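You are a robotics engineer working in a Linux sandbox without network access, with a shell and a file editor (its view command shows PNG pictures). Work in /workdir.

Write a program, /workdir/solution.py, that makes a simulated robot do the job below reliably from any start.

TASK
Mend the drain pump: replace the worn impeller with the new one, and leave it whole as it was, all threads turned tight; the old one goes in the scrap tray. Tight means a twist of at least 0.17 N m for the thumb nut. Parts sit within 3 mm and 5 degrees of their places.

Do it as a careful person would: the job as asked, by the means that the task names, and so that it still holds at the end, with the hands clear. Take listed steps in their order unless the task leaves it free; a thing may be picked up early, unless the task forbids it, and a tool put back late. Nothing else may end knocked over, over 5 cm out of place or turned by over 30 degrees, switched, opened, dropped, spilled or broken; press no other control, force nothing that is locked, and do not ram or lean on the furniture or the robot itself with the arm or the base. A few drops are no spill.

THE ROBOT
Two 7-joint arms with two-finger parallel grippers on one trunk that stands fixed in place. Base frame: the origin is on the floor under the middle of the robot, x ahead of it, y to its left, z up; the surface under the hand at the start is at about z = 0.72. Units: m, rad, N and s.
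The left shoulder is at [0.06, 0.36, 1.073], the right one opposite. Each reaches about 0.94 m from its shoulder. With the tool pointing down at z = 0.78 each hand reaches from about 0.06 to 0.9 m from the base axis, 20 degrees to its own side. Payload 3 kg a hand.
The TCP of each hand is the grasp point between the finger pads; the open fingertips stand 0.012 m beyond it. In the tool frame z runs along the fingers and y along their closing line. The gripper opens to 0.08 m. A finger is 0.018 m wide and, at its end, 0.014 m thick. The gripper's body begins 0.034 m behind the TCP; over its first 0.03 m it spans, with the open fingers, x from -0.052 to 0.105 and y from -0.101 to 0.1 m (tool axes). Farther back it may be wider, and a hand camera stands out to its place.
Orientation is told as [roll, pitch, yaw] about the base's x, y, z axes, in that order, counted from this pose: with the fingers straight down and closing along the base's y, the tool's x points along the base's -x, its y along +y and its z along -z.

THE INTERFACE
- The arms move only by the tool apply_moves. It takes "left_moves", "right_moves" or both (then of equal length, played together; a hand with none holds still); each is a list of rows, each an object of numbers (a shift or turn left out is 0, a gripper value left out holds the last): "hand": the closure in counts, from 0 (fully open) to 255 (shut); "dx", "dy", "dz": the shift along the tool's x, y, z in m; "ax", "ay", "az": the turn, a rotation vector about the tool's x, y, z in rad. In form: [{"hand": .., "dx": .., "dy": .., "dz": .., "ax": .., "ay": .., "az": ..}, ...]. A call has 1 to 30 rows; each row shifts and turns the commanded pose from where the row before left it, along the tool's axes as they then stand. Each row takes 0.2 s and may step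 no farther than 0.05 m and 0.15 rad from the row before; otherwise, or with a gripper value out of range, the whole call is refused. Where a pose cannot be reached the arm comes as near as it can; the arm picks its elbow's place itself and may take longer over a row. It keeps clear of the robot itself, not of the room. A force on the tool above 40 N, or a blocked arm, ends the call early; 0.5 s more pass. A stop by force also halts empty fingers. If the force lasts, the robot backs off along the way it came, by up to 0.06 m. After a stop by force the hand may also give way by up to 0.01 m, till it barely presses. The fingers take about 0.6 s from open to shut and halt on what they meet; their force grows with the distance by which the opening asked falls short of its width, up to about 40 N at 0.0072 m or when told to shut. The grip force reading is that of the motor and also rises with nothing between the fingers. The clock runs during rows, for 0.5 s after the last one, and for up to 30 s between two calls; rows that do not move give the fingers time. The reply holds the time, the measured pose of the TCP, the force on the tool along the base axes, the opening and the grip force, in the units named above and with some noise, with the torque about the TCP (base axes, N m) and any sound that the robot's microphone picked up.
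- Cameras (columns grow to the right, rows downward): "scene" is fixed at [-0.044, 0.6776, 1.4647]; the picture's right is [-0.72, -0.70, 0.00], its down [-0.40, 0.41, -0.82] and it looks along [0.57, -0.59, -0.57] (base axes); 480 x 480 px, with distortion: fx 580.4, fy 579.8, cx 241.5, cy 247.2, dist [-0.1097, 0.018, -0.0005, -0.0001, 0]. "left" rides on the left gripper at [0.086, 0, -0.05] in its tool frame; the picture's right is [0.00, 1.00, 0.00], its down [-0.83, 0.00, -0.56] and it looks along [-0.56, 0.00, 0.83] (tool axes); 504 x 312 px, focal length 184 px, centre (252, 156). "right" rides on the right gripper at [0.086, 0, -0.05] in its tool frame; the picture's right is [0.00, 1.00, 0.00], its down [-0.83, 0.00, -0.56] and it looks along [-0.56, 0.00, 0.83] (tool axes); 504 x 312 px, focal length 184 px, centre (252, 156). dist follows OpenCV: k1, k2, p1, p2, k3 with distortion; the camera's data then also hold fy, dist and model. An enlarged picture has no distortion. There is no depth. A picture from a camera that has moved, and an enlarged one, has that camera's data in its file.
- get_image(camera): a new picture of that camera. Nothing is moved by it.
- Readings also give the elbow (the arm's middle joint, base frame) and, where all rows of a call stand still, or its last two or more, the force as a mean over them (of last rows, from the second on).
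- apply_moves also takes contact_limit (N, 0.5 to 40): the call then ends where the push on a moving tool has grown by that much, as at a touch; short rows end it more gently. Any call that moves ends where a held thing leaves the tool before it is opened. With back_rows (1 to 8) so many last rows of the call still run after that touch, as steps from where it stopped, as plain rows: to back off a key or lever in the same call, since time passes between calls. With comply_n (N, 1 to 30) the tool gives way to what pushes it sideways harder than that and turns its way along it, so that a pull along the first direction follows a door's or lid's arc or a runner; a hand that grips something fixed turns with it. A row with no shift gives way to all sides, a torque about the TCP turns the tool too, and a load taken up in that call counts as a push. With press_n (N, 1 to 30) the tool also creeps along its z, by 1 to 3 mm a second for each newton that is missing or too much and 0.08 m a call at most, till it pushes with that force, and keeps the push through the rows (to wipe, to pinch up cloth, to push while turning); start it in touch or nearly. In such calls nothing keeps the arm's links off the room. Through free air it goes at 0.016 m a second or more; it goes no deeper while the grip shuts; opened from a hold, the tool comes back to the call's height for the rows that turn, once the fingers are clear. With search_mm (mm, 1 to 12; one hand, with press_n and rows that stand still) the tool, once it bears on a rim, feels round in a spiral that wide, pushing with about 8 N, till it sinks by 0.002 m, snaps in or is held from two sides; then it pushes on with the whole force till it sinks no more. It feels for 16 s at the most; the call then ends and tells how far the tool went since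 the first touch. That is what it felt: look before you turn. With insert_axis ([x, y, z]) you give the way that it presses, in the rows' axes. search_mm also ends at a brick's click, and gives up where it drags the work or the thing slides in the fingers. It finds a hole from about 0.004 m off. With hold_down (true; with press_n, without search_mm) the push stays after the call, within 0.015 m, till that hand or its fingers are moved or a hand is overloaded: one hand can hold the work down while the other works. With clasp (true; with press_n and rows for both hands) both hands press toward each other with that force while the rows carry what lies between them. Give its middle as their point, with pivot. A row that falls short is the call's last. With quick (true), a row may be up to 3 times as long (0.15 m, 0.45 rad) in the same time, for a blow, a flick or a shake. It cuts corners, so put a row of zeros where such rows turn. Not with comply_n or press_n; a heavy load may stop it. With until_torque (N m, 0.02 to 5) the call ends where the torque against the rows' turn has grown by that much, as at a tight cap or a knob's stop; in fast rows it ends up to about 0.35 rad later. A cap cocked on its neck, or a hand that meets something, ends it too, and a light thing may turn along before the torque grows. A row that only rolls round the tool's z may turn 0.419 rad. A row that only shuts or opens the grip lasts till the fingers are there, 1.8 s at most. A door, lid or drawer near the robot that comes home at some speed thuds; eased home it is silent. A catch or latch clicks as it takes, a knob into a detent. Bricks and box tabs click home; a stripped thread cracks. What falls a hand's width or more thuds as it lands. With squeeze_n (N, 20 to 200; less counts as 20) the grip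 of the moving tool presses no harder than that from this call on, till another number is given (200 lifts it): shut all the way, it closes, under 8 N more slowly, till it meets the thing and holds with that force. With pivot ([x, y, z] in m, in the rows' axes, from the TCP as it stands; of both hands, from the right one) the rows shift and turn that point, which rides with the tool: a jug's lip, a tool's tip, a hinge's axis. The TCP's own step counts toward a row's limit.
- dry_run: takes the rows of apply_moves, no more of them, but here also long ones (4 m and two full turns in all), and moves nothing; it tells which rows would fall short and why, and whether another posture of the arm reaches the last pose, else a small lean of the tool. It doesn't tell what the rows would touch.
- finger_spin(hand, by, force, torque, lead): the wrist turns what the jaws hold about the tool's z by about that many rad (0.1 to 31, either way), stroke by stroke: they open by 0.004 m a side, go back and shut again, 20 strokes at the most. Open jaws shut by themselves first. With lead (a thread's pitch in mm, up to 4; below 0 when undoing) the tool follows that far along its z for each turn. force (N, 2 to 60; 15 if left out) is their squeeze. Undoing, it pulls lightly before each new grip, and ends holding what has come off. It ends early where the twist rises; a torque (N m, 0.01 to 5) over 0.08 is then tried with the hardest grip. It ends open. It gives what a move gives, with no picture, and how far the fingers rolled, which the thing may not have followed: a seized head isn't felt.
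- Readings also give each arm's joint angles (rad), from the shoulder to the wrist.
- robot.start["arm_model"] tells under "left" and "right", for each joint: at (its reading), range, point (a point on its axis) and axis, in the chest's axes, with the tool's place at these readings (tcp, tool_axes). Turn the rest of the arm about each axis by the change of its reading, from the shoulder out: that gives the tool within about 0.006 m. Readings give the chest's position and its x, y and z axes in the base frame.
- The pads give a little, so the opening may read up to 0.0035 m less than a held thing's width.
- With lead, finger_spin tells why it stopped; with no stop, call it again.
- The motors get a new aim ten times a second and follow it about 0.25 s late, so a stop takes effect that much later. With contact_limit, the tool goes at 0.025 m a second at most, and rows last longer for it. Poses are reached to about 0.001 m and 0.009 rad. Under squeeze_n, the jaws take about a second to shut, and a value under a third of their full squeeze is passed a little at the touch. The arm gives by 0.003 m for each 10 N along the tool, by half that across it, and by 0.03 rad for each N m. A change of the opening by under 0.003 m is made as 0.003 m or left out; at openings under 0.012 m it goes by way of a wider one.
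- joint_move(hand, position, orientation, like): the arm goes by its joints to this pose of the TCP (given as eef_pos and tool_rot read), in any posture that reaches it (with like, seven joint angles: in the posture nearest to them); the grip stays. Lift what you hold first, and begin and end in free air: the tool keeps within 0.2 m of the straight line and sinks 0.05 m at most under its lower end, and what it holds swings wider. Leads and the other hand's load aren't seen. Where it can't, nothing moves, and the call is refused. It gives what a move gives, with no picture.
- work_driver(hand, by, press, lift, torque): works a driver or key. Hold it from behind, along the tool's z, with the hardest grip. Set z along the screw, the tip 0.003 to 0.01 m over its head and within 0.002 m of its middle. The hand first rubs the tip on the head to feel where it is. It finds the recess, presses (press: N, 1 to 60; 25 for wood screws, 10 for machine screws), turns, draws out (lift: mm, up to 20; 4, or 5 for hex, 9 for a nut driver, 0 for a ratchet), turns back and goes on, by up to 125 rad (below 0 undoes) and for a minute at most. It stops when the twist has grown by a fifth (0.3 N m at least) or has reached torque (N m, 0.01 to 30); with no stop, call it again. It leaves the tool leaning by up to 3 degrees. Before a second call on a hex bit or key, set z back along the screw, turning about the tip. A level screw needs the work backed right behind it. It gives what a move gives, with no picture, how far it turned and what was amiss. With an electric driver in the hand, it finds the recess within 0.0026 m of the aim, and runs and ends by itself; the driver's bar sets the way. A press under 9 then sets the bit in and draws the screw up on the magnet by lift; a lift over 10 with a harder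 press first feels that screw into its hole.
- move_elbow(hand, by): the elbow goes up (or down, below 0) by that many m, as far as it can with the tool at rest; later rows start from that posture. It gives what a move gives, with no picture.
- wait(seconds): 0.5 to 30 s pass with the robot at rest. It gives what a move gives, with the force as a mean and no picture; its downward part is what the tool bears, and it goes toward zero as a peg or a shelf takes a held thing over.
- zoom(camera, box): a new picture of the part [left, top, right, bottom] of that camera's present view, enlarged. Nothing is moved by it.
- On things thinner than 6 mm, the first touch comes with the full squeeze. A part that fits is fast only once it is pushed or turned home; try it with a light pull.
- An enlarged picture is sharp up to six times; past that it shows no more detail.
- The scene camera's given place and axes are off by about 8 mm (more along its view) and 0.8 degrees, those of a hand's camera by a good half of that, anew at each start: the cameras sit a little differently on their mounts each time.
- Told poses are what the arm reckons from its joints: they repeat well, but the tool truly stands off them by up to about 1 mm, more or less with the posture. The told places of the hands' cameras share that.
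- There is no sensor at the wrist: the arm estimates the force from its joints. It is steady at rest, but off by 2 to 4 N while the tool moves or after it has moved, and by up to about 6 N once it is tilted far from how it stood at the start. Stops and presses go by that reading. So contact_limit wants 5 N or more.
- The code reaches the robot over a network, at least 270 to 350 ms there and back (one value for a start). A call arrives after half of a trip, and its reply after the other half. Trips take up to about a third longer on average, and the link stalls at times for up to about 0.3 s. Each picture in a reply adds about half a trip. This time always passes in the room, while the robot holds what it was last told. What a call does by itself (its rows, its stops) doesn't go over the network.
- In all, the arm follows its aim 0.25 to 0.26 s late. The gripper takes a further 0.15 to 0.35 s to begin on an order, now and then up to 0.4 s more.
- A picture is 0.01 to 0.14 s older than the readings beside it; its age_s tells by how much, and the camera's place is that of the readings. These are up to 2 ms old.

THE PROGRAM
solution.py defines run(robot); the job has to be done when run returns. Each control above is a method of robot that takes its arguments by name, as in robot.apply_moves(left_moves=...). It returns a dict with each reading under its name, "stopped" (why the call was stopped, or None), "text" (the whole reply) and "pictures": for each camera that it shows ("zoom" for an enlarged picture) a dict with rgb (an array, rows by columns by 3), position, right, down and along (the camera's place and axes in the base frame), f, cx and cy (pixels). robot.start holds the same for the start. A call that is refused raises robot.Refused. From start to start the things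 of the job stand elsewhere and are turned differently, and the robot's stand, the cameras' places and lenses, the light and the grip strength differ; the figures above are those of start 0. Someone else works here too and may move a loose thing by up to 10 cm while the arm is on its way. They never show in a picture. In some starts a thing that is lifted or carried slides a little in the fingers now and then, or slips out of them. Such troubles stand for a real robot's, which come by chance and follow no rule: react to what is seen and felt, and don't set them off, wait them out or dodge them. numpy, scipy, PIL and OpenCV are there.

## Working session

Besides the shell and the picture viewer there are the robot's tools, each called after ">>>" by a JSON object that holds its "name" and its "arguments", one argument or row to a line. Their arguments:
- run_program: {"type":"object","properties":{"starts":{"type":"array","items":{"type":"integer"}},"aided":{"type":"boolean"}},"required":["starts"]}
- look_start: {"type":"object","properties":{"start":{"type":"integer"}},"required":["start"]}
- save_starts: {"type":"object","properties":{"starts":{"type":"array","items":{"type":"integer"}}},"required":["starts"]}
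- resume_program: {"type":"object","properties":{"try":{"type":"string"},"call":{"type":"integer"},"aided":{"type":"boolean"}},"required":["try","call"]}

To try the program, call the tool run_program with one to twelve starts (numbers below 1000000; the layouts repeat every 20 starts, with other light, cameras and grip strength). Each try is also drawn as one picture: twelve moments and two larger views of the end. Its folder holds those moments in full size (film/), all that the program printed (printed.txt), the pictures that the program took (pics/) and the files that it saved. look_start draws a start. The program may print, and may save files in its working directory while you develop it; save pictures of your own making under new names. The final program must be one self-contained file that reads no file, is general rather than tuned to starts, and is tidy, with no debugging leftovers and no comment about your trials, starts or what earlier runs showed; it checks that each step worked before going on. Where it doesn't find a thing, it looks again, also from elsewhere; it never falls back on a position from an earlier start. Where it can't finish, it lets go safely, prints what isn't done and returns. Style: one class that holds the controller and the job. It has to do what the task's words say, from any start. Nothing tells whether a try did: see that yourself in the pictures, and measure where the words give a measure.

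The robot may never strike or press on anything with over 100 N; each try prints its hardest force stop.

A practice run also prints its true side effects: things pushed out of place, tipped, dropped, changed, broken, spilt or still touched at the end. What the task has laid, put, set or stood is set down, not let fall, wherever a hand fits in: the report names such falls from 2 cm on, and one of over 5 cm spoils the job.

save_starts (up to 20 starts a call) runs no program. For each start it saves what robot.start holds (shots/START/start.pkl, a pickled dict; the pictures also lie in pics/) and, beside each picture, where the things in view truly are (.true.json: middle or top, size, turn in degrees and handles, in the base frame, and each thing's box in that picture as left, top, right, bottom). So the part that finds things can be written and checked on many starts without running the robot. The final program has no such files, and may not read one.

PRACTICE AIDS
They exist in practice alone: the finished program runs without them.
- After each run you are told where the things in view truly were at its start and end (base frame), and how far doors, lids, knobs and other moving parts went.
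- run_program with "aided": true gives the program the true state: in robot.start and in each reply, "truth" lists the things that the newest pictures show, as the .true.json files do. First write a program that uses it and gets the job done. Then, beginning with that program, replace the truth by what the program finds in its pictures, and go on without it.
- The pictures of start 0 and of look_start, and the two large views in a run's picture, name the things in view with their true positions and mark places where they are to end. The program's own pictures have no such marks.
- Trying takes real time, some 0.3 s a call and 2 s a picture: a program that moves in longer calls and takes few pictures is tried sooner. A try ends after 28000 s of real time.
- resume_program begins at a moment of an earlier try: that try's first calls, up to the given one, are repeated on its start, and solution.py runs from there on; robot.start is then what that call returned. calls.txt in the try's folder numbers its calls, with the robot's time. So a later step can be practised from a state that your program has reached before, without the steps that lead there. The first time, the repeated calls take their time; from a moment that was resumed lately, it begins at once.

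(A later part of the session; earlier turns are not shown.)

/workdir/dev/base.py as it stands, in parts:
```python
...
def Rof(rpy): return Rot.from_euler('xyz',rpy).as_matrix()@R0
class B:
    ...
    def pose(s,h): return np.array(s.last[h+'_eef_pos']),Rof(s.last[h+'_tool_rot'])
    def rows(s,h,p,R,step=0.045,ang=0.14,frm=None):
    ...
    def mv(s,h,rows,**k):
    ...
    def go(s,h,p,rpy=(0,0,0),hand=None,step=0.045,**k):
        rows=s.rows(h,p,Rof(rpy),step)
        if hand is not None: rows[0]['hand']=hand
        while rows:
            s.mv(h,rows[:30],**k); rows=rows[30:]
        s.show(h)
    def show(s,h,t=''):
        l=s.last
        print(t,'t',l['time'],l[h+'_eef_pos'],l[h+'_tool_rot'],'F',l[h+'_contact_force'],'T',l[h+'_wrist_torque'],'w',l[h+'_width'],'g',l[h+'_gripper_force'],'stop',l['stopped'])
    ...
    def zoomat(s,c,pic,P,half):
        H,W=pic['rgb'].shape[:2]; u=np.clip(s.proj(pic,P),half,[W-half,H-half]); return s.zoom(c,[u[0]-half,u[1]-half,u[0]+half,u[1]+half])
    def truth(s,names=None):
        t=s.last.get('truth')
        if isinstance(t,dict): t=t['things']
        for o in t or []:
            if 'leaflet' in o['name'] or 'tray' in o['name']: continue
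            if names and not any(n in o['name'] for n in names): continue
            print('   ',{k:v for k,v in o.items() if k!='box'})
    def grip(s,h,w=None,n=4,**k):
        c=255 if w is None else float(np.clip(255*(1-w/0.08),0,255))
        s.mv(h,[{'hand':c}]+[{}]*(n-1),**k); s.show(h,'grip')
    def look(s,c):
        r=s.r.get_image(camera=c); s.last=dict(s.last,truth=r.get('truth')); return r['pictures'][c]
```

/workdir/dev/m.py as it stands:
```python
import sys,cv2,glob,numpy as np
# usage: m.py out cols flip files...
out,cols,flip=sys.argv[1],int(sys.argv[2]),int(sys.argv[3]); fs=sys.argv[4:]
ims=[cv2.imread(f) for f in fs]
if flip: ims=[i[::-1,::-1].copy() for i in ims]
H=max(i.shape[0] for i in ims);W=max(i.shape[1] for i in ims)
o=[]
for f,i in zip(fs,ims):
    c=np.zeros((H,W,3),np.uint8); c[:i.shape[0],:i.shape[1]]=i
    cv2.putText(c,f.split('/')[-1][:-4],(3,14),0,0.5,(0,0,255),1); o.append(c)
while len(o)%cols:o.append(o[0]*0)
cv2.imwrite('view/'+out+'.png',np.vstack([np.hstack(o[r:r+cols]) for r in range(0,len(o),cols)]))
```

>>> {"name": "resume_program", "arguments": {
  "try": "runs/012_start13",
  "call": 257,
  "aided": true
}}

```text
start 13: the program ran to its end; ended at 721 s after 79 calls; force stops 0; side effects: none; picture: runs/013_start13/film.png
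truly, at the start (base frame, m): new impeller middle [0.469, 0.196, 0.735], turned 75.0 degrees; yellow strainer middle [0.39, 0.03, 0.809], turned -90.0 degrees; grey pump cover middle [0.405, 0.03, 0.822], turned -90.0 degrees; thumb nut middle [0.45, 0.03, 0.801], turned -90.0 degrees; thumb nut middle [0.36, 0.082, 0.801], turned -90.0 degrees; thumb nut middle [0.36, -0.022, 0.801], turned -90.0 degrees; scrap tray top [0.383, -0.233, 0.724], turned -73.0 degrees; pump leaflet middle [0.678, -0.055, 0.853], turned -90.0 degrees; scrap tray middle [0.383, -0.233, 0.735], turned -73.0 degrees
truly, at the end (base frame, m): wear plate middle [0.39, 0.03, 0.791], turned -90.0 degrees; yellow strainer middle [0.39, 0.03, 0.811], turned -90.0 degrees; grey pump cover middle [0.405, 0.029, 0.824], turned -90.0 degrees; thumb nut middle [0.285, 0.235, 0.729], turned 55.0 degrees; thumb nut middle [0.278, 0.169, 0.729], turned -45.0 degrees; thumb nut middle [0.28, -0.109, 0.729], turned -124.0 degrees; worn impeller middle [0.382, -0.234, 0.739], turned -90.0 degrees; scrap tray top [0.383, -0.233, 0.724], turned -73.0 degrees; pump leaflet middle [0.678, -0.055, 0.853], turned -90.0 degrees; scrap tray middle [0.383, -0.233, 0.735], turned -73.0 degrees
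ong as the tool got
grip t 694.2 [0.3904, 0.0301, 0.8362] [0.0, 0.005, 0.0] F [0.6, 0.6, 2.0] T [-0.1, -0.09, 0.17] w 0.035 g 0.2 stop None
 t 695.2 [0.3894, 0.0304, 0.8801] [-0.002, 0.002, 0.0] F [0.3, -1.0, -1.0] T [-0.03, 0.15, -0.01] w 0.035 g 0.1 stop None
    {'name': 'yellow strainer', 'centre': [0.39, 0.03, 0.812], 'size': [0.04, 0.04, 0.045], 'yaw': -90.0, 'tilt': 1, 'foot_top_z': [0.789, 0.834]}
 t 698.0 [0.398, 0.3303, 0.8945] [-0.002, -0.004, 0.003] F [0.4, -1.9, 0.5] T [0.04, 0.01, -0.04] w 0.0718 g 0.1 stop None
 t 699.4 [0.3979, 0.3304, 0.7817] [0.0, -0.004, 0.003] F [-1.2, -0.1, 0.6] T [-0.22, -0.12, 0.03] w 0.0718 g 0.1 stop None
 t 701.0 [0.3982, 0.3299, 0.7616] [0.0, -0.005, 0.003] F [0.2, -0.1, 2.0] T [-0.11, 0.04, -0.06] w 0.0718 g 0.1 stop None
grip t 704.0 [0.3981, 0.3297, 0.7616] [0.0, -0.005, 0.003] F [0.6, -0.3, 1.9] T [-0.1, 0.08, -0.09] w 0.0502 g 26.6 stop None
 t 706.2 [0.3977, 0.3297, 0.8949] [0.0, -0.004, 0.003] F [0.5, 0.1, -1.4] T [-0.17, -0.02, 0.15] w 0.0502 g 26.2 stop None
 t 709.1 [0.39, 0.0311, 0.8947] [0.0, -0.004, 0.003] F [-0.2, 0.5, -1.2] T [-0.13, -0.15, 0.0] w 0.0502 g 26.4 stop None
    {'name': 'grey pump cover', 'centre': [0.406, 0.031, 0.888], 'size': [0.122, 0.109, 0.07], 'yaw': -90.0, 'tilt': 0, 'foot_top_z': [0.853, 0.923]}
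 t 712.7 [0.3898, 0.0296, 0.8545] [0.0, -0.004, 0.003] F [1.8, 1.2, -0.1] T [-0.4, 0.15, 0.04] w 0.0502 g 26.1 stop None
 t 714.6 [0.3898, 0.0297, 0.8546] [0.0, -0.004, 0.003] F [1.8, 1.0, -0.1] T [-0.39, 0.16, 0.03] w 0.0502 g 26.8 stop None
 t 716.8 [0.3893, 0.0297, 0.8449] [0.0, -0.004, 0.003] F [0.7, 1.3, -0.7] T [-0.27, 0.07, 0.19] w 0.0502 g 26.9 stop stopped in row 7 (left hand): the force on the tool changed by as much as was asked; the commanded pose now lies on the row's line, as far along as the tool got
DOWN t 716.8 [0.3893, 0.0297, 0.8449] [0.0, -0.004, 0.003] F [0.7, 1.3, -0.7] T [-0.27, 0.07, 0.19] w 0.0502 g 26.9 stop stopped in row 7 (left hand): the force on the tool changed by as much as was asked; the commanded pose now lies on the row's line, as far along as the tool got
grip t 719.0 [0.3893, 0.0297, 0.8449] [0.0, -0.004, 0.003] F [0.7, 1.1, 0.0] T [-0.26, 0.08, 0.19] w 0.0699 g 0.0 stop None
 t 720.2 [0.3907, 0.0304, 0.9201] [-0.002, 0.005, -0.004] F [0.4, 0.7, -1.0] T [-0.15, -0.04, -0.14] w 0.0699 g 0.1 stop None
    {'name': 'grey pump cover', 'centre': [0.405, 0.029, 0.824], 'size': [0.122, 0.109, 0.07], 'yaw': -90.0, 'tilt': 0, 'foot_top_z': [0.789, 0.859]}
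```

```bash
cd /workdir; d=$(ls -d runs/* | tail -1); grep -E "^(grip|DOWN|PUSH)|name" $d/printed.txt | cut -c1-165; tail -1 $d/calls.txt; python3 dev/m.py a 3 1 $(ls $d/pics/*zoom.png)
```

```text
grip t 603.0 [0.4678, 0.196, 0.7507] [0.009, 0.004, -0.26] F [-0.8, -0.3, 1.7] T [-0.27, -0.11, 0.25] w 0.0148 g 44.0 stop None
    {'name': 'new impeller', 'centre': [0.391, 0.03, 0.825], 'size': [0.046, 0.046, 0.03], 'yaw': 90.0, 'tilt': 0, 'foot_top_z': [0.81, 0.84]}
DOWN t 611.3 [0.3898, 0.0296, 0.8343] [0.009, 0.003, 0.002] F [-0.8, 0.3, 1.4] T [-0.02, 0.07, 0.08] w 0.0148 g 44.3 stop stopped in row 4 (left hand): the force on 
PUSH t 615.3 [0.3896, 0.0299, 0.8337] [0.009, 0.003, 0.002] F [-0.4, 0.0, 1.3] T [-0.03, -0.02, 0.14] w 0.0148 g 43.9 stop stopped in row 6 (left hand): the force on
PUSH t 620.5 [0.3897, 0.0301, 0.827] [0.009, 0.003, 0.003] F [-0.5, -0.6, 1.2] T [-0.21, 0.0, 0.17] w 0.0148 g 43.8 stop stopped in row 10 (left hand): the force on 
PUSH t 624.5 [0.3897, 0.0302, 0.8267] [0.0, 0.004, 0.004] F [0.0, -0.8, 0.8] T [-0.14, -0.05, 0.14] w 0.0148 g 43.7 stop stopped in row 6 (left hand): the force on t
    {'name': 'new impeller', 'centre': [0.39, 0.03, 0.811], 'size': [0.046, 0.046, 0.03], 'yaw': 90.0, 'tilt': 1, 'foot_top_z': [0.796, 0.827]}
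grip t 628.4 [0.3902, 0.0292, 0.8271] [0.002, -0.002, -0.005] F [-1.1, -0.7, -0.6] T [-0.13, -0.21, 0.01] w 0.03 g 0.0 stop None
    {'name': 'new impeller', 'centre': [0.39, 0.03, 0.811], 'size': [0.046, 0.046, 0.03], 'yaw': 90.0, 'tilt': 1, 'foot_top_z': [0.796, 0.827]}
grip t 637.5 [0.3311, 0.1399, 0.7349] [0.002, -0.002, -0.005] F [-0.5, -0.2, 3.3] T [-0.17, 0.06, -0.11] w 0.0163 g 25.9 stop None
DOWN t 644.5 [0.391, 0.0297, 0.8165] [0.004, -0.001, -0.005] F [0.4, 0.0, 0.0] T [-0.13, 0.03, 0.02] w 0.0163 g 25.9 stop stopped in row 9 (left hand): the force on 
PUSH t 646.5 [0.391, 0.0296, 0.8165] [0.002, -0.001, -0.005] F [0.4, 0.2, 0.9] T [-0.22, -0.1, -0.05] w 0.0163 g 26.2 stop stopped in row 6 (left hand): the force on
PUSH t 648.4 [0.3911, 0.0296, 0.8165] [0.002, -0.001, -0.005] F [0.1, -0.5, 1.0] T [-0.07, -0.01, 0.01] w 0.0163 g 26.2 stop stopped in row 5 (left hand): the force 
PUSH t 650.4 [0.3911, 0.0296, 0.8165] [0.002, -0.001, -0.005] F [-0.3, 0.2, 0.3] T [-0.16, -0.03, 0.08] w 0.0163 g 26.4 stop stopped in row 6 (left hand): the force 
grip t 653.3 [0.3912, 0.0297, 0.8165] [-0.003, 0.005, 0.003] F [-0.3, -0.4, 0.5] T [0.03, -0.1, 0.14] w 0.0304 g 0.1 stop None
    {'name': 'new impeller', 'centre': [0.39, 0.03, 0.788], 'size': [0.046, 0.046, 0.03], 'yaw': 91.0, 'tilt': 1, 'foot_top_z': [0.773, 0.804]}
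    {'name': 'red shaft cap', 'centre': [0.39, 0.03, 0.811], 'size': [0.017, 0.017, 0.015], 'yaw': -88.0, 'tilt': 1, 'foot_top_z': [0.803, 0.818]}
grip t 663.1 [0.4995, 0.1104, 0.7435] [-0.003, -0.004, 0.002] F [-0.4, 0.5, 1.9] T [-0.27, 0.16, 0.2] w 0.0315 g 21.5 stop None
DOWN t 672.7 [0.39, 0.0302, 0.8033] [-0.003, -0.004, 0.002] F [0.0, -0.2, 2.3] T [-0.23, 0.0, 0.14] w 0.0315 g 21.6 stop stopped in row 21 (left hand): the force on 
grip t 674.7 [0.39, 0.0302, 0.8033] [-0.003, -0.004, 0.002] F [-0.5, -0.3, 2.1] T [-0.24, -0.02, 0.15] w 0.0452 g 0.0 stop None
    {'name': 'wear plate', 'centre': [0.39, 0.03, 0.791], 'size': [0.07, 0.07, 0.022], 'yaw': -90.0, 'tilt': 1, 'foot_top_z': [0.779, 0.803]}
grip t 683.7 [0.3693, 0.2092, 0.7669] [0.0, 0.005, 0.0] F [0.6, -0.2, 2.3] T [-0.15, 0.05, 0.24] w 0.0148 g 16.6 stop None
DOWN t 692.2 [0.3904, 0.0302, 0.8362] [0.0, 0.005, 0.0] F [0.7, 0.7, 2.4] T [-0.1, -0.1, 0.19] w 0.0148 g 16.7 stop stopped in row 15 (left hand): the force on the t
grip t 694.2 [0.3904, 0.0301, 0.8362] [0.0, 0.005, 0.0] F [0.6, 0.6, 2.0] T [-0.1, -0.09, 0.17] w 0.035 g 0.2 stop None
    {'name': 'yellow strainer', 'centre': [0.39, 0.03, 0.812], 'size': [0.04, 0.04, 0.045], 'yaw': -90.0, 'tilt': 1, 'foot_top_z': [0.789, 0.834]}
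grip t 704.0 [0.3981, 0.3297, 0.7616] [0.0, -0.005, 0.003] F [0.6, -0.3, 1.9] T [-0.1, 0.08, -0.09] w 0.0502 g 26.6 stop None
    {'name': 'grey pump cover', 'centre': [0.406, 0.031, 0.888], 'size': [0.122, 0.109, 0.07], 'yaw': -90.0, 'tilt': 0, 'foot_top_z': [0.853, 0.923]}
DOWN t 716.8 [0.3893, 0.0297, 0.8449] [0.0, -0.004, 0.003] F [0.7, 1.3, -0.7] T [-0.27, 0.07, 0.19] w 0.0502 g 26.9 stop stopped in row 7 (left hand): the force on t
grip t 719.0 [0.3893, 0.0297, 0.8449] [0.0, -0.004, 0.003] F [0.7, 1.1, 0.0] T [-0.26, 0.08, 0.19] w 0.0699 g 0.0 stop None
    {'name': 'grey pump cover', 'centre': [0.405, 0.029, 0.824], 'size': [0.122, 0.109, 0.07], 'yaw': -90.0, 'tilt': 0, 'foot_top_z': [0.789, 0.859]}
336 720.5 s get_image
```

View /workdir/view/a.png

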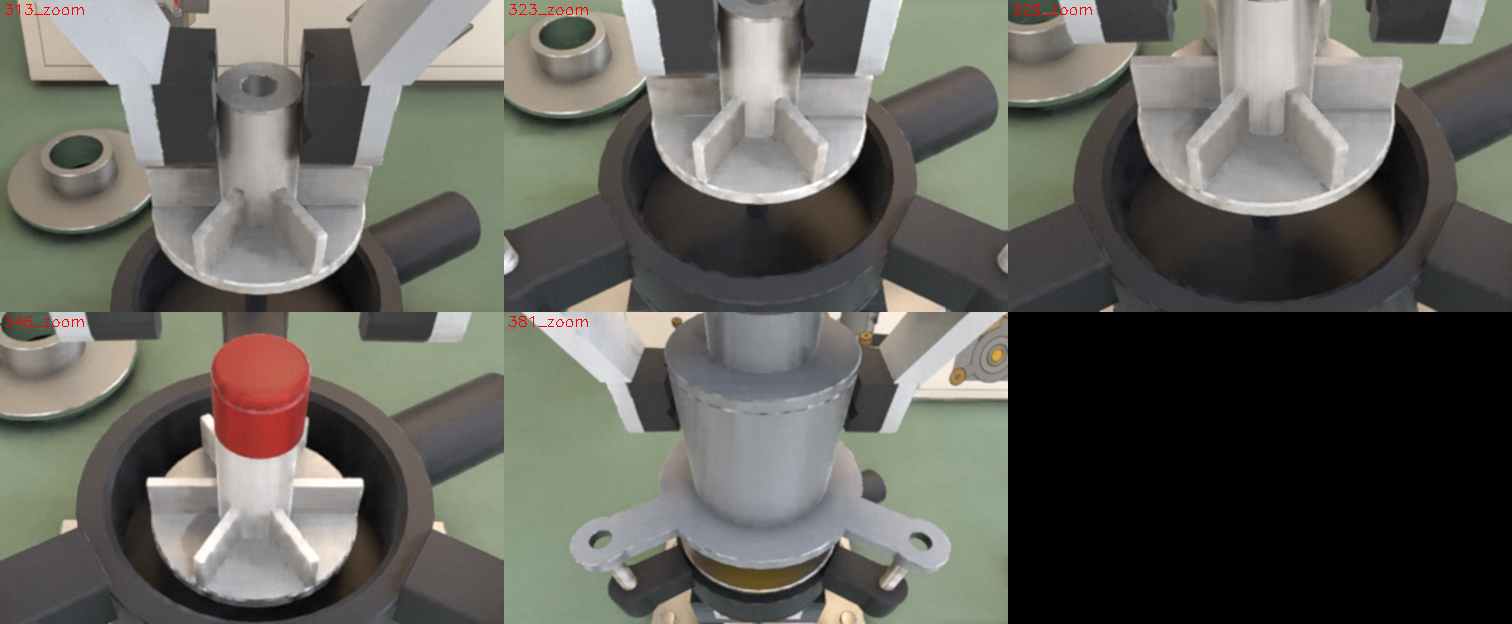

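```bash
cd /workdir; sed -n 256,272p runs/013_start13/calls.txt | tr '\n' ';'; cat >> dev/base.py <<'E'
    def extra(s):
        known=('time','left_','right_','chest','left joints','right joints')
        print('     >',' | '.join(l for l in s.last['text'].split('\n') if not l.startswith(known))[:400])
    def settle(s,h,p,rpy=(0,0,0),n=3,tol=0.00025):
        p=np.array(p); R=Rof(rpy)
        s.mv(h,s.rows(h,p,R))
        for i in range(n):
            pm,Rm=s.pose(h); e=p-pm; er=Rot.from_matrix(R@Rm.T).as_rotvec()
            if np.linalg.norm(e[:2])<tol and np.linalg.norm(er)<0.004: break
            pc,Rc=s.cmd[h]; s.mv(h,s.rows(h,pc+e,Rot.from_rotvec(er).as_matrix()@Rc))
        s.show(h,'settle %d'%i)
E
cat > dev/e1.py <<'E'
h='left'
C=np.array([0.39,0.03,0])
def run(robot):
    if 'left_eef_pos' not in robot.start: robot.start=robot.wait(seconds=0.5)
    b=B(robot)
    for meth,off in [('c',(0,0)),('c',(-1,0)),('c',(0,1)),('c',(1,0)),('s',(0,0)),('s',(-1,0)),('s',(0,2)),('s',(2,0))]:
        print('==',meth,off)
        b.settle(h,C+[off[0]*1e-3,off[1]*1e-3,0.838])
        if meth=='c':
            b.mv(h,[{}]*20,press_n=10,comply_n=2)
        else:
            b.mv(h,[{}]*5,press_n=10,search_mm=3)
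        b.show(h,'IN'); b.extra()
        p=b.pose(h)[0]; b.go(h,[p[0],p[1],0.842],step=0.005)
E
cat dev/base.py dev/e1.py > solution.py
```

```text
256 595.2 s zoom;257 597.0 s apply_moves;258 598.7 s apply_moves;259 599.9 s apply_moves;260 601.4 s apply_moves;261 603.0 s apply_moves;262 605.0 s apply_moves;263 606.8 s apply_moves;264 607.8 s apply_moves;265 608.0 s get_image;266 608.5 s zoom;267 609.6 s apply_moves;268 611.3 s apply_moves;269 613.3 s apply_moves;270 615.3 s apply_moves;271 617.7 s apply_moves;272 620.5 s apply_moves;
```

>>> {"name": "resume_program", "arguments": {
  "try": "runs/013_start13",
  "call": 265,
  "aided": true
}}

```text
start 13: the program ran to its end; ended at 694 s after 46 calls; force stops 0; side effects: pump impeller is still touched; picture: runs/014_start13/film.png
truly, at the start (base frame, m): new impeller middle [0.469, 0.196, 0.735], turned 75.0 degrees; yellow strainer middle [0.39, 0.03, 0.809], turned -90.0 degrees; grey pump cover middle [0.405, 0.03, 0.822], turned -90.0 degrees; thumb nut middle [0.45, 0.03, 0.801], turned -90.0 degrees; thumb nut middle [0.36, 0.082, 0.801], turned -90.0 degrees; thumb nut middle [0.36, -0.022, 0.801], turned -90.0 degrees; scrap tray top [0.383, -0.233, 0.724], turned -73.0 degrees; pump leaflet middle [0.678, -0.055, 0.853], turned -90.0 degrees; scrap tray middle [0.383, -0.233, 0.735], turned -73.0 degrees
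truly, at the end (base frame, m): new impeller middle [0.391, 0.03, 0.827], turned 107.0 degrees; wear plate middle [0.5, 0.11, 0.731], turned -90.0 degrees; yellow strainer middle [0.37, 0.209, 0.742], turned -90.0 degrees; grey pump cover middle [0.414, 0.33, 0.755], turned -90.0 degrees; red shaft cap middle [0.33, 0.14, 0.727], turned -90.0 degrees; thumb nut middle [0.285, 0.235, 0.729], turned 55.0 degrees; thumb nut middle [0.278, 0.169, 0.729], turned -45.0 degrees; thumb nut middle [0.28, -0.109, 0.729], turned -124.0 degrees; worn impeller middle [0.382, -0.234, 0.739], turned -90.0 degrees; scrap tray top [0.383, -0.233, 0.724], turned -73.0 degrees; scrap tray middle [0.383, -0.233, 0.735], turned -73.0 degrees; pump leaflet middle [0.678, -0.055, 0.853], turned -90.0 degrees
 the commanded pose is now the measured one
     > the left tool went since the first touch: [-0.0021, 0.001, -0.008] | stopped in row 5 (left hand): it sank and bears again, or is held from two sides; the commanded pose is now the measured one
 t 664.8 [0.388, 0.0311, 0.8422] [0.0, 0.004, 0.002] F [0.1, 1.4, -0.7] T [-0.27, 0.08, 0.18] w 0.0144 g 43.4 stop None
== s (-1, 0)
settle 2 t 668.8 [0.389, 0.0296, 0.8382] [0.0, 0.003, 0.0] F [-0.1, 0.7, 1.0] T [-0.25, 0.15, -0.01] w 0.0144 g 43.8 stop None
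IN t 672.0 [0.3888, 0.0307, 0.8289] [-0.003, 0.002, 0.002] F [1.4, -0.5, 2.4] T [-0.13, 0.13, 0.22] w 0.0144 g 44.1 stop stopped in row 5 (left hand): it sank and bears again, or is held from two sides; the commanded pose is now the measured one
     > the left tool went since the first touch: [-0.0005, 0.0002, -0.0052] | stopped in row 5 (left hand): it sank and bears again, or is held from two sides; the commanded pose is now the measured one
 t 673.4 [0.3888, 0.0305, 0.8419] [-0.003, 0.0, 0.002] F [0.1, -0.2, -1.4] T [-0.14, 0.07, 0.08] w 0.0144 g 44.0 stop None
== s (0, 2)
settle 2 t 677.3 [0.3899, 0.0321, 0.8381] [-0.003, 0.002, 0.002] F [-0.6, 0.5, 0.8] T [-0.09, -0.03, 0.04] w 0.0144 g 43.7 stop None
IN t 681.9 [0.3886, 0.0307, 0.8282] [0.002, 0.0, 0.003] F [-0.8, 0.1, 1.6] T [-0.27, 0.06, 0.13] w 0.0144 g 43.3 stop stopped in row 5 (left hand): it sank and bears again, or is held from two sides; the commanded pose is now the measured one
     > the left tool went since the first touch: [-0.0007, -0.0005, -0.006] | stopped in row 5 (left hand): it sank and bears again, or is held from two sides; the commanded pose is now the measured one
 t 683.3 [0.3885, 0.0306, 0.8426] [0.002, 0.0, 0.001] F [-1.0, 0.2, -0.4] T [-0.3, -0.05, 0.16] w 0.0144 g 44.0 stop None
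== s (2, 0)
settle 2 t 687.2 [0.3932, 0.0298, 0.8378] [0.002, 0.0, 0.004] F [0.2, -0.3, 0.8] T [-0.06, -0.21, 0.04] w 0.0144 g 43.8 stop None
IN t 693.0 [0.3896, 0.0305, 0.8278] [-0.002, 0.014, 0.0] F [2.2, -0.8, 0.8] T [-0.1, 0.1, 0.19] w 0.0144 g 43.3 stop stopped in row 5 (left hand): it sank and bears again, or is held from two sides; the commanded pose is now the measured one
     > the left tool went since the first touch: [-0.0035, 0.0008, -0.0078] | stopped in row 5 (left hand): it sank and bears again, or is held from two sides; the commanded pose is now the measured one
 t 694.3 [0.3899, 0.0305, 0.8428] [-0.002, 0.004, 0.0] F [-0.3, 0.5, -0.8] T [-0.23, -0.01, 0.1] w 0.0144 g 44.0 stop None
```

```bash
cd /workdir; d=$(ls -d runs/* | tail -1); grep -v "^ t" $d/printed.txt | cut -c1-300
```

```text
== c (0, 0)
settle 2 t 612.1 [0.3899, 0.03, 0.8386] [0.002, -0.004, 0.002] F [-0.4, -0.4, 0.6] T [0.1, -0.09, 0.22] w 0.0144 g 44.3 stop None
IN t 616.9 [0.3895, 0.0305, 0.8297] [-0.014, 0.005, -0.016] F [-1.6, 0.6, 10.2] T [0.06, -0.16, 0.07] w 0.0144 g 43.9 stop None
     > 
== c (-1, 0)
settle 1 t 620.3 [0.3888, 0.03, 0.8378] [0.002, 0.002, 0.002] F [-0.1, -0.2, 0.7] T [-0.08, -0.06, -0.07] w 0.0144 g 43.8 stop None
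IN t 625.0 [0.3893, 0.0299, 0.8286] [0.012, 0.01, 0.047] F [-1.5, 1.1, 9.2] T [-0.05, -0.02, 0.09] w 0.0144 g 43.7 stop None
     > 
== c (0, 1)
settle 2 t 630.4 [0.3894, 0.031, 0.8381] [0.004, 0.004, -0.002] F [1.2, -0.4, -0.9] T [-0.13, 0.18, 0.22] w 0.0144 g 44.0 stop None
IN t 635.1 [0.3884, 0.0303, 0.8289] [0.012, -0.033, -0.043] F [-0.2, -0.7, 8.7] T [-0.06, -0.08, 0.1] w 0.0144 g 43.8 stop None
     > 
== c (1, 0)
settle 2 t 640.5 [0.391, 0.03, 0.8377] [-0.005, 0.0, 0.001] F [0.3, -0.3, 0.5] T [-0.13, 0.05, 0.02] w 0.0144 g 44.0 stop None
IN t 645.2 [0.3902, 0.0305, 0.8313] [0.002, 0.009, 0.002] F [-1.5, -0.1, 8.2] T [-0.14, 0.0, -0.02] w 0.0144 g 43.8 stop None
     > 
== s (0, 0)
settle 2 t 650.6 [0.3897, 0.0303, 0.8382] [0.002, -0.003, 0.002] F [-0.4, -0.6, 0.0] T [-0.18, 0.02, 0.06] w 0.0144 g 43.8 stop None
IN t 663.3 [0.388, 0.0308, 0.8258] [-0.016, -0.012, -0.008] F [1.5, -1.5, 1.2] T [0.18, -0.07, 0.15] w 0.0144 g 44.2 stop stopped in row 5 (left hand): it sank and bears again, or is held from two sides; the commanded pose is now the measured one
     > the left tool went since the first touch: [-0.0021, 0.001, -0.008] | stopped in row 5 (left hand): it sank and bears again, or is held from two sides; the commanded pose is now the measured one
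== s (-1, 0)
settle 2 t 668.8 [0.389, 0.0296, 0.8382] [0.0, 0.003, 0.0] F [-0.1, 0.7, 1.0] T [-0.25, 0.15, -0.01] w 0.0144 g 43.8 stop None
IN t 672.0 [0.3888, 0.0307, 0.8289] [-0.003, 0.002, 0.002] F [1.4, -0.5, 2.4] T [-0.13, 0.13, 0.22] w 0.0144 g 44.1 stop stopped in row 5 (left hand): it sank and bears again, or is held from two sides; the commanded pose is now the measured one
     > the left tool went since the first touch: [-0.0005, 0.0002, -0.0052] | stopped in row 5 (left hand): it sank and bears again, or is held from two sides; the commanded pose is now the measured one
== s (0, 2)
settle 2 t 677.3 [0.3899, 0.0321, 0.8381] [-0.003, 0.002, 0.002] F [-0.6, 0.5, 0.8] T [-0.09, -0.03, 0.04] w 0.0144 g 43.7 stop None
IN t 681.9 [0.3886, 0.0307, 0.8282] [0.002, 0.0, 0.003] F [-0.8, 0.1, 1.6] T [-0.27, 0.06, 0.13] w 0.0144 g 43.3 stop stopped in row 5 (left hand): it sank and bears again, or is held from two sides; the commanded pose is now the measured one
     > the left tool went since the first touch: [-0.0007, -0.0005, -0.006] | stopped in row 5 (left hand): it sank and bears again, or is held from two sides; the commanded pose is now the measured one
== s (2, 0)
settle 2 t 687.2 [0.3932, 0.0298, 0.8378] [0.002, 0.0, 0.004] F [0.2, -0.3, 0.8] T [-0.06, -0.21, 0.04] w 0.0144 g 43.8 stop None
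IN t 693.0 [0.3896, 0.0305, 0.8278] [-0.002, 0.014, 0.0] F [2.2, -0.8, 0.8] T [-0.1, 0.1, 0.19] w 0.0144 g 43.3 stop stopped in row 5 (left hand): it sank and bears again, or is held from two sides; the commanded pose is now the measured one
     > the left tool went since the first touch: [-0.0035, 0.0008, -0.0078] | stopped in row 5 (left hand): it sank and bears again, or is held from two sides; the commanded pose is now the measured one
```

```bash
cd /workdir; cat > dev/e1.py <<'E'
h='left'
C=np.array([0.39,0.03,0])
def pick(b,P,z,w,sq,yaw=0,zc=0.88):
    P=np.array(P+[0]); r=(0,0,yaw)
    b.go(h,P+[0,0,zc],r,hand=255*(1-w/0.08)); b.go(h,P+[0,0,z+0.02],r); b.go(h,P+[0,0,z],r,contact_limit=8)
    b.grip(h,squeeze_n=sq,n=2); b.go(h,P+[0,0,zc],r,step=0.02)
def prof(b,n,d,fmax):
    for i in range(n):
        b.mv(h,[{'dz':d},{},{}]); l=b.last
        print('P cmd %.4f'%b.cmd[h][0][2],l[h+'_eef_pos'],l[h+'_contact_force'],l['stopped'] or '',end=' '); b.extra()
        if l[h+'_contact_force'][2]>fmax: break
def run(robot):
    if 'left_eef_pos' not in robot.start: robot.start=robot.wait(seconds=0.5)
    b=B(robot)
    b.settle(h,C+[-0.0005,0.0003,0.837])
    prof(b,28,0.002,30)
    p=b.look(h); b.truth(['new'])
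    b.go(h,b.pose(h)[0]); b.grip(h,0.03); b.go(h,C+[0,0,0.83])
    p=b.look(h); b.truth(['new']); b.zoomat(h,p,C+[0,0,0.785],45)
    b.go(h,C+[0,0,0.87])
    pick(b,[0.33,0.14],0.735,0.035,30,0,0.86)
    b.go(h,C+[0,0,0.86]); b.settle(h,C+[-0.0005,0.0003,0.821])
    prof(b,20,0.0015,30)
    b.go(h,b.pose(h)[0]); b.grip(h,0.03); b.go(h,C+[0,0,0.84])
    p=b.look(h); b.truth(['new','cap']); b.zoomat(h,p,C+[0,0,0.79],45)
    b.go(h,C+[0,0,0.87])
    pick(b,[0.5,0.11],0.744,0.05,20,0,0.86)
    b.go(h,C+[0,0,0.86]); b.settle(h,C+[0,0,0.812]); prof(b,12,0.0015,15)
    b.go(h,b.pose(h)[0]); b.grip(h,0.045); b.go(h,C+[0,0,0.87]); p=b.look(h); b.truth(['plate'])
    pick(b,[0.37,0.209],0.767,0.035,20,0,0.88)
    b.go(h,C+[0,0,0.88]); b.settle(h,C+[0,0,0.85]); prof(b,12,0.002,10)
    b.go(h,b.pose(h)[0]); b.grip(h,0.035); b.go(h,C+[0,0,0.88]); p=b.look(h); b.truth(['stra'])
    pick(b,[0.399,0.33],0.762,0.072,30,0,0.895)
    b.go(h,C+[0,0,0.895]); b.settle(h,C+[-0.0007,0,0.85]); prof(b,16,0.002,15)
    b.go(h,b.pose(h)[0]); b.grip(h,0.07); b.go(h,C+[0,0,0.92]); p=b.look(h); b.truth(['cover'])
E
cat dev/base.py dev/e1.py > solution.py
```

```text
(no output)
```

>>> {"name": "resume_program", "arguments": {
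  "try": "runs/013_start13",
  "call": 265,
  "aided": true
}}

```text
start 13: the program ran to its end; ended at 804 s after 143 calls; force stops 0; side effects: none; picture: runs/015_start13/film.png
truly, at the start (base frame, m): new impeller middle [0.469, 0.196, 0.735], turned 75.0 degrees; yellow strainer middle [0.39, 0.03, 0.809], turned -90.0 degrees; grey pump cover middle [0.405, 0.03, 0.822], turned -90.0 degrees; thumb nut middle [0.45, 0.03, 0.801], turned -90.0 degrees; thumb nut middle [0.36, 0.082, 0.801], turned -90.0 degrees; thumb nut middle [0.36, -0.022, 0.801], turned -90.0 degrees; scrap tray top [0.383, -0.233, 0.724], turned -73.0 degrees; pump leaflet middle [0.678, -0.055, 0.853], turned -90.0 degrees; scrap tray middle [0.383, -0.233, 0.735], turned -73.0 degrees
truly, at the end (base frame, m): new impeller middle [0.39, 0.03, 0.779], turned 104.0 degrees; wear plate middle [0.389, 0.03, 0.789], turned -90.0 degrees; yellow strainer middle [0.389, 0.03, 0.809], turned -90.0 degrees; grey pump cover middle [0.405, 0.029, 0.822], turned -90.0 degrees; red shaft cap middle [0.39, 0.03, 0.802], turned -89.0 degrees; thumb nut middle [0.285, 0.235, 0.729], turned 55.0 degrees; thumb nut middle [0.278, 0.169, 0.729], turned -45.0 degrees; thumb nut middle [0.28, -0.109, 0.729], turned -124.0 degrees; worn impeller middle [0.382, -0.234, 0.739], turned -90.0 degrees; scrap tray top [0.383, -0.233, 0.724], turned -73.0 degrees; pump leaflet middle [0.678, -0.055, 0.853], turned -90.0 degrees; scrap tray middle [0.383, -0.233, 0.735], turned -73.0 degrees
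-0.002] F [0.9, 0.1, -0.9] T [-0.18, -0.04, 0.04] w 0.035 g 0.2 stop None
    {'name': 'yellow strainer', 'centre': [0.39, 0.03, 0.809], 'size': [0.04, 0.04, 0.045], 'yaw': -90.0, 'tilt': 0, 'foot_top_z': [0.787, 0.832]}
 t 767.5 [0.3983, 0.3298, 0.8949] [-0.007, 0.002, -0.001] F [-0.1, -0.6, -0.9] T [0.01, 0.0, 0.01] w 0.0718 g 0.1 stop None
 t 768.9 [0.3987, 0.3295, 0.7813] [-0.002, 0.004, -0.002] F [-0.1, -0.3, 0.7] T [-0.1, -0.07, 0.06] w 0.0718 g 0.0 stop None
 t 770.5 [0.3989, 0.3291, 0.762] [-0.002, 0.002, 0.0] F [0.4, -0.3, 1.9] T [-0.1, 0.07, 0.09] w 0.0718 g 0.0 stop None
grip t 773.0 [0.3988, 0.3291, 0.7617] [-0.002, 0.002, 0.0] F [0.5, -0.4, 0.8] T [-0.05, 0.03, 0.04] w 0.0502 g 26.6 stop None
 t 775.1 [0.3984, 0.3296, 0.8946] [-0.002, 0.002, 0.0] F [1.2, -0.3, -0.4] T [-0.12, 0.15, -0.05] w 0.0502 g 26.3 stop None
 t 778.1 [0.3898, 0.0299, 0.8954] [-0.002, 0.002, 0.0] F [-0.5, 1.2, -0.6] T [-0.29, -0.01, 0.14] w 0.0502 g 26.0 stop None
settle 0 t 780.0 [0.3892, 0.03, 0.8501] [-0.002, 0.002, -0.002] F [0.4, 0.1, 0.3] T [-0.18, 0.03, 0.02] w 0.0502 g 26.7 stop None
P cmd 0.8480 [0.3889, 0.0295, 0.8482] [-0.1, -0.2, 0.0]       > 
P cmd 0.8460 [0.3889, 0.0296, 0.8464] [-0.2, -0.1, -0.3]       > 
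P cmd 0.8440 [0.3892, 0.0299, 0.8444] [1.0, 0.5, 0.2]       > 
P cmd 0.8420 [0.3891, 0.03, 0.8424] [0.5, -0.2, -0.1]       > 
P cmd 0.8400 [0.389, 0.03, 0.8403] [0.1, -0.6, -0.4]       > 
P cmd 0.8380 [0.3891, 0.0299, 0.8385] [0.2, 0.0, 0.1]       > 
P cmd 0.8360 [0.389, 0.0301, 0.8363] [0.1, 0.2, 0.2]       > 
P cmd 0.8340 [0.3889, 0.0297, 0.8352] [0.2, 0.8, 0.2]       > 
P cmd 0.8320 [0.389, 0.03, 0.8326] [0.3, 0.0, 0.2]       > 
P cmd 0.8300 [0.3891, 0.03, 0.8303] [-0.2, 0.9, 0.6]       > 
P cmd 0.8280 [0.3891, 0.03, 0.8291] [-0.2, -0.3, 1.2]       > 
P cmd 0.8260 [0.3892, 0.0298, 0.8285] [-0.7, -0.1, 5.4]       > 
P cmd 0.8240 [0.3895, 0.0297, 0.8285] [-2.9, 0.4, 12.4]       > 
P cmd 0.8220 [0.3896, 0.0297, 0.8285] [-2.4, 2.8, 17.3]       > 
 t 800.3 [0.3895, 0.0297, 0.829] [-0.002, 0.002, 0.0] F [-0.3, -0.1, 0.2] T [-0.05, 0.01, -0.17] w 0.0502 g 25.9 stop None
grip t 802.3 [0.3896, 0.0297, 0.8291] [-0.002, 0.002, 0.0] F [-0.4, -0.1, 0.9] T [-0.06, -0.01, -0.17] w 0.0699 g 0.0 stop None
 t 803.7 [0.3891, 0.0297, 0.9209] [-0.002, 0.0, 0.0] F [1.0, 0.5, -1.7] T [-0.26, 0.05, 0.09] w 0.0699 g 0.0 stop None
    {'name': 'grey pump cover', 'centre': [0.405, 0.029, 0.822], 'size': [0.122, 0.109, 0.07], 'yaw': -90.0, 'tilt': 0, 'foot_top_z': [0.787, 0.857]}
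```

```bash
cd /workdir; d=$(ls -d runs/* | tail -1); grep -v "^ t" $d/printed.txt | cut -c1-160 | sed 's/ *> *$//'; tail -1 $d/calls.txt
```

```text
settle 2 t 612.1 [0.3895, 0.0299, 0.8368] [0.002, -0.002, 0.003] F [-0.2, 0.6, 0.4] T [-0.26, -0.02, 0.11] w 0.0144 g 43.9 stop None
P cmd 0.8343 [0.3896, 0.0297, 0.8345] [-0.3, 0.4, 0.8]
P cmd 0.8323 [0.3895, 0.0298, 0.8342] [-1.8, 1.2, 5.4]
P cmd 0.8303 [0.389, 0.0299, 0.8321] [0.3, 0.2, 4.8]
P cmd 0.8283 [0.3889, 0.03, 0.8313] [-0.7, 1.3, 7.7]
P cmd 0.8263 [0.3892, 0.0299, 0.8295] [0.1, 1.3, 8.1]
P cmd 0.8243 [0.3889, 0.0301, 0.8282] [-1.2, 1.5, 11.7]
P cmd 0.8223 [0.3894, 0.0301, 0.827] [-2.0, 1.4, 11.9]
P cmd 0.8203 [0.3893, 0.03, 0.8255] [-3.1, 1.5, 14.4]
P cmd 0.8183 [0.3893, 0.0299, 0.8238] [-3.1, 1.3, 15.2]
P cmd 0.8163 [0.3894, 0.0302, 0.8214] [-2.9, 1.3, 15.4]
P cmd 0.8143 [0.3894, 0.0299, 0.8195] [-2.3, 1.7, 14.7]
P cmd 0.8123 [0.3895, 0.03, 0.8172] [-2.0, 0.9, 14.7]
P cmd 0.8103 [0.3894, 0.0301, 0.8154] [-2.5, 0.8, 15.6]
P cmd 0.8083 [0.3894, 0.0302, 0.8133] [-3.1, 0.8, 15.2]
P cmd 0.8063 [0.3894, 0.0301, 0.8115] [-3.5, 1.2, 15.7]
P cmd 0.8043 [0.3895, 0.0301, 0.8096] [-4.6, 0.8, 15.2]
P cmd 0.8023 [0.3894, 0.0301, 0.8075] [-3.2, 0.8, 15.8]
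P cmd 0.8003 [0.3893, 0.03, 0.8057] [-3.2, 1.8, 15.4]
P cmd 0.7983 [0.3892, 0.03, 0.8033] [-3.1, 1.7, 14.9]
P cmd 0.7963 [0.3892, 0.03, 0.8018] [-2.7, 1.7, 14.8]
P cmd 0.7943 [0.3892, 0.0301, 0.7999] [-2.8, 2.1, 14.1]
P cmd 0.7923 [0.3891, 0.0302, 0.7978] [-3.3, 2.8, 14.6]
P cmd 0.7903 [0.3894, 0.0302, 0.7956] [-3.8, 2.7, 15.2]
P cmd 0.7883 [0.3894, 0.03, 0.7947] [-5.0, 2.7, 18.9]
P cmd 0.7863 [0.3894, 0.03, 0.7946] [-6.3, 3.4, 23.2]
P cmd 0.7843 [0.3894, 0.03, 0.7945] [-7.5, 3.8, 28.4]
P cmd 0.7823 [0.3894, 0.03, 0.7944] [-8.9, 4.3, 34.2]
    {'name': 'new impeller', 'centre': [0.39, 0.03, 0.779], 'size': [0.046, 0.046, 0.03], 'yaw': 104.0, 'tilt': 0, 'foot_top_z': [0.764, 0.794]}
grip t 652.9 [0.3891, 0.0296, 0.7946] [-0.002, -0.001, -0.002] F [-0.9, 1.7, 1.3] T [-0.25, 0.0, 0.05] w 0.0296 g 0.1 stop None
    {'name': 'new impeller', 'centre': [0.39, 0.03, 0.779], 'size': [0.046, 0.046, 0.03], 'yaw': 104.0, 'tilt': 0, 'foot_top_z': [0.764, 0.794]}
grip t 662.0 [0.3291, 0.1394, 0.7352] [-0.003, -0.002, -0.002] F [0.0, -0.1, 2.9] T [-0.11, -0.16, 0.18] w 0.0163 g 26.1 stop None
settle 2 t 669.6 [0.3893, 0.0309, 0.8205] [0.003, 0.004, 0.007] F [0.6, 1.0, 0.7] T [-0.21, 0.09, 0.09] w 0.0163 g 26.4 stop None
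P cmd 0.8187 [0.3893, 0.0305, 0.8194] [0.9, 0.8, 0.8]
P cmd 0.8172 [0.3891, 0.0304, 0.8182] [0.4, 0.4, 2.5]
P cmd 0.8157 [0.3889, 0.0304, 0.8161] [0.6, -0.1, 1.9]
P cmd 0.8142 [0.389, 0.0305, 0.8146] [0.2, 0.4, 2.3]
P cmd 0.8127 [0.3893, 0.0306, 0.8133] [0.1, -0.3, 2.8]
P cmd 0.8112 [0.3887, 0.0303, 0.812] [0.0, 0.1, 2.7]
P cmd 0.8097 [0.3886, 0.0303, 0.8106] [0.1, -0.3, 3.6]
P cmd 0.8082 [0.3888, 0.0302, 0.8105] [-0.3, -0.2, 7.9]
P cmd 0.8067 [0.3889, 0.03, 0.8105] [-1.5, 0.1, 10.7]
P cmd 0.8052 [0.3889, 0.03, 0.8104] [-2.9, 1.2, 16.0]
P cmd 0.8037 [0.3889, 0.03, 0.8102] [-3.4, 1.3, 18.5]
P cmd 0.8022 [0.3888, 0.0301, 0.8091] [-3.2, 1.7, 20.8]       > heard: snap
P cmd 0.8007 [0.389, 0.0302, 0.8074] [-2.0, 1.4, 18.3]
P cmd 0.7992 [0.3891, 0.0302, 0.8069] [-3.0, 1.4, 21.0]
P cmd 0.7977 [0.3892, 0.0302, 0.8068] [-4.2, 2.2, 26.6]
P cmd 0.7962 [0.3892, 0.0302, 0.8068] [-4.7, 2.5, 29.2]
P cmd 0.7947 [0.3892, 0.0302, 0.8067] [-5.4, 2.8, 31.9]
grip t 696.1 [0.3884, 0.0297, 0.8066] [-0.004, 0.006, -0.002] F [1.3, 0.4, 2.0] T [-0.09, 0.21, -0.03] w 0.0304 g 0.0 stop None
    {'name': 'new impeller', 'centre': [0.39, 0.03, 0.779], 'size': [0.046, 0.046, 0.03], 'yaw': 104.0, 'tilt': 0, 'foot_top_z': [0.764, 0.794]}
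    {'name': 'red shaft cap', 'centre': [0.39, 0.03, 0.802], 'size': [0.017, 0.017, 0.015], 'yaw': -89.0, 'tilt': 0, 'foot_top_z': [0.794, 0.809]}
grip t 706.0 [0.4998, 0.1093, 0.744] [-0.003, 0.004, -0.002] F [0.5, 1.3, 1.2] T [-0.14, -0.11, 0.05] w 0.0315 g 16.5 stop None
settle 0 t 710.7 [0.3901, 0.0301, 0.8121] [-0.003, 0.001, -0.002] F [0.0, 0.7, 1.1] T [-0.13, 0.01, 0.1] w 0.0315 g 16.2 stop None
P cmd 0.8105 [0.3898, 0.0301, 0.8109] [0.5, 0.5, 1.2]
P cmd 0.8090 [0.3894, 0.0298, 0.8093] [0.6, 0.5, 1.1]
P cmd 0.8075 [0.3895, 0.0299, 0.8079] [1.1, 0.8, 1.0]
P cmd 0.8060 [0.3895, 0.0299, 0.807] [1.0, 0.8, 1.3]
P cmd 0.8045 [0.3893, 0.0298, 0.8046] [1.6, 0.9, 0.5]
P cmd 0.8030 [0.3893, 0.0296, 0.8034] [1.0, 0.5, 0.7]
P cmd 0.8015 [0.3895, 0.0296, 0.8019] [0.9, 0.3, 1.3]
P cmd 0.8000 [0.3895, 0.0296, 0.8018] [0.6, 0.5, 4.0]
P cmd 0.7985 [0.3895, 0.0296, 0.8017] [-1.1, 1.0, 9.3]
P cmd 0.7970 [0.3895, 0.0297, 0.8008] [-1.3, 1.6, 9.6]
P cmd 0.7955 [0.3896, 0.0297, 0.8004] [-2.6, 2.0, 13.8]
P cmd 0.7940 [0.3896, 0.0297, 0.8004] [-3.6, 2.3, 17.5]
grip t 730.1 [0.3888, 0.0289, 0.8005] [-0.001, 0.0, -0.002] F [0.5, 1.5, 1.4] T [-0.24, 0.09, 0.14] w 0.0445 g 0.1 stop None
    {'name': 'wear plate', 'centre': [0.389, 0.03, 0.789], 'size': [0.07, 0.07, 0.022], 'yaw': -90.0, 'tilt': 0, 'foot_top_z': [0.778, 0.8]}
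grip t 739.2 [0.3694, 0.2087, 0.7671] [-0.007, -0.002, -0.004] F [0.4, 1.2, 1.8] T [-0.27, 0.16, 0.13] w 0.0148 g 16.8 stop None
settle 2 t 746.9 [0.39, 0.0307, 0.8493] [-0.002, 0.002, -0.002] F [0.5, 0.5, 0.8] T [-0.16, 0.05, 0.17] w 0.0148 g 17.5 stop None
P cmd 0.8474 [0.3899, 0.0306, 0.8476] [0.6, 0.4, 1.0]
P cmd 0.8454 [0.3898, 0.0303, 0.8457] [0.8, 0.4, 0.6]
P cmd 0.8434 [0.3898, 0.0307, 0.8436] [-0.1, 0.6, 0.7]
P cmd 0.8414 [0.3898, 0.0305, 0.8418] [0.2, 0.6, 0.7]
P cmd 0.8394 [0.3898, 0.0305, 0.8397] [0.7, 0.5, 1.0]
P cmd 0.8374 [0.39, 0.0305, 0.8377] [-0.1, 0.9, 1.2]
P cmd 0.8354 [0.3898, 0.0303, 0.8358] [0.3, 0.6, 0.7]
P cmd 0.8334 [0.3897, 0.0303, 0.8341] [0.3, 0.4, 1.5]
P cmd 0.8314 [0.3897, 0.0304, 0.8341] [-1.0, 1.1, 6.2]
P cmd 0.8294 [0.3897, 0.0304, 0.8339] [-2.2, 1.6, 11.5]
grip t 763.7 [0.3896, 0.0304, 0.834] [-0.002, 0.002, -0.002] F [0.3, 0.3, 0.8] T [-0.09, 0.03, -0.08] w 0.035 g 0.1 stop None
    {'name': 'yellow strainer', 'centre': [0.39, 0.03, 0.809], 'size': [0.04, 0.04, 0.045], 'yaw': -90.0, 'tilt': 0, 'foot_top_z': [0.787, 0.832]}
grip t 773.0 [0.3988, 0.3291, 0.7617] [-0.002, 0.002, 0.0] F [0.5, -0.4, 0.8] T [-0.05, 0.03, 0.04] w 0.0502 g 26.6 stop None
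settle 0 t 780.0 [0.3892, 0.03, 0.8501] [-0.002, 0.002, -0.002] F [0.4, 0.1, 0.3] T [-0.18, 0.03, 0.02] w 0.0502 g 26.7 stop None
P cmd 0.8480 [0.3889, 0.0295, 0.8482] [-0.1, -0.2, 0.0]
P cmd 0.8460 [0.3889, 0.0296, 0.8464] [-0.2, -0.1, -0.3]
P cmd 0.8440 [0.3892, 0.0299, 0.8444] [1.0, 0.5, 0.2]
P cmd 0.8420 [0.3891, 0.03, 0.8424] [0.5, -0.2, -0.1]
P cmd 0.8400 [0.389, 0.03, 0.8403] [0.1, -0.6, -0.4]
P cmd 0.8380 [0.3891, 0.0299, 0.8385] [0.2, 0.0, 0.1]
P cmd 0.8360 [0.389, 0.0301, 0.8363] [0.1, 0.2, 0.2]
P cmd 0.8340 [0.3889, 0.0297, 0.8352] [0.2, 0.8, 0.2]
P cmd 0.8320 [0.389, 0.03, 0.8326] [0.3, 0.0, 0.2]
P cmd 0.8300 [0.3891, 0.03, 0.8303] [-0.2, 0.9, 0.6]
P cmd 0.8280 [0.3891, 0.03, 0.8291] [-0.2, -0.3, 1.2]
P cmd 0.8260 [0.3892, 0.0298, 0.8285] [-0.7, -0.1, 5.4]
P cmd 0.8240 [0.3895, 0.0297, 0.8285] [-2.9, 0.4, 12.4]
P cmd 0.8220 [0.3896, 0.0297, 0.8285] [-2.4, 2.8, 17.3]
grip t 802.3 [0.3896, 0.0297, 0.8291] [-0.002, 0.002, 0.0] F [-0.4, -0.1, 0.9] T [-0.06, -0.01, -0.17] w 0.0699 g 0.0 stop None
    {'name': 'grey pump cover', 'centre': [0.405, 0.029, 0.822], 'size': [0.122, 0.109, 0.07], 'yaw': -90.0, 'tilt': 0, 'foot_top_z': [0.787, 0.857]}
408 804.0 s get_image
```

```bash
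cd /workdir; cat > dev/e1.py <<'E'
h='left'
C=np.array([0.39,0.03,0])
def nut(b,N):
    b.look(h); t=b.last['truth']
    if isinstance(t,dict): t=t['things']
    for o in t:
        if o['name']=='thumb nut' and np.hypot(*(np.array(o['centre'][:2])-N[:2]))<0.02:
            print('    nut',o['centre'],o['yaw'],o['tilt'],o['foot_top_z']); return o
def run(robot):
    if 'left_eef_pos' not in robot.start: robot.start=robot.wait(seconds=0.5)
    b=B(robot)
    P=np.array([0.278,0.169,0]); N=C+[-0.03,0.052,0]; y0=-np.pi/3; A=0.7
    b.go(h,[0.32,0.14,0.9],hand=140); b.go(h,P+[0,0,0.8]); b.go(h,P+[0,0,0.7425],contact_limit=8); b.grip(h,squeeze_n=20,n=2)
    b.go(h,P+[0,0,0.8]); b.go(h,[0.31,0.14,0.87]); b.go(h,N+[0,0,0.87],(0,0,y0+A))
    b.settle(h,N+[-0.0005,0,0.833],(0,0,y0+A))
    for i in range(10):
        b.mv(h,[{'dz':0.0015},{},{}]); l=b.last
        print('P cmd %.4f'%b.cmd[h][0][2],l[h+'_eef_pos'],l[h+'_contact_force'],l['stopped'] or '',end=' '); b.extra()
        if l[h+'_contact_force'][2]>4: break
    nut(b,N)
    fw=[{'hand':255},{'az':0.35},{'az':0.35,'dz':0.0001},{'az':0.35},{'az':0.35,'dz':0.0001}]
    bk=[{'hand':150}]+[{'az':-0.35}]*4
    for i in range(3):
        b.mv(h,fw+[{},{}]); b.show(h,'turn'); b.extra(); nut(b,N); b.mv(h,bk)
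    for i in range(7):
        b.mv(h,(fw+bk)*3); b.show(h,'x3'); b.extra(); nut(b,N)
    for i in range(9):
        b.mv(h,[{'hand':255},{},{}]); t0=b.last[h+'_wrist_torque'][2]
        b.mv(h,[{'az':0.07}]*20,until_torque=0.15); print('t0',t0,end=' '); b.show(h,'turn'); b.extra(); st=b.last['stopped']
        nut(b,N)
        if st and i>2:
            for j in range(8):
                b.mv(h,[{'az':0.02},{},{}]); b.show(h,'more'); b.extra()
            nut(b,N)
            break
        b.grip(h,0.033,n=1); b.go(h,[N[0],N[1],b.cmd[h][0][2]-0.0002],(0,0,y0+A))
E
cat dev/base.py dev/e1.py > solution.py
```

```text
(no output)
```

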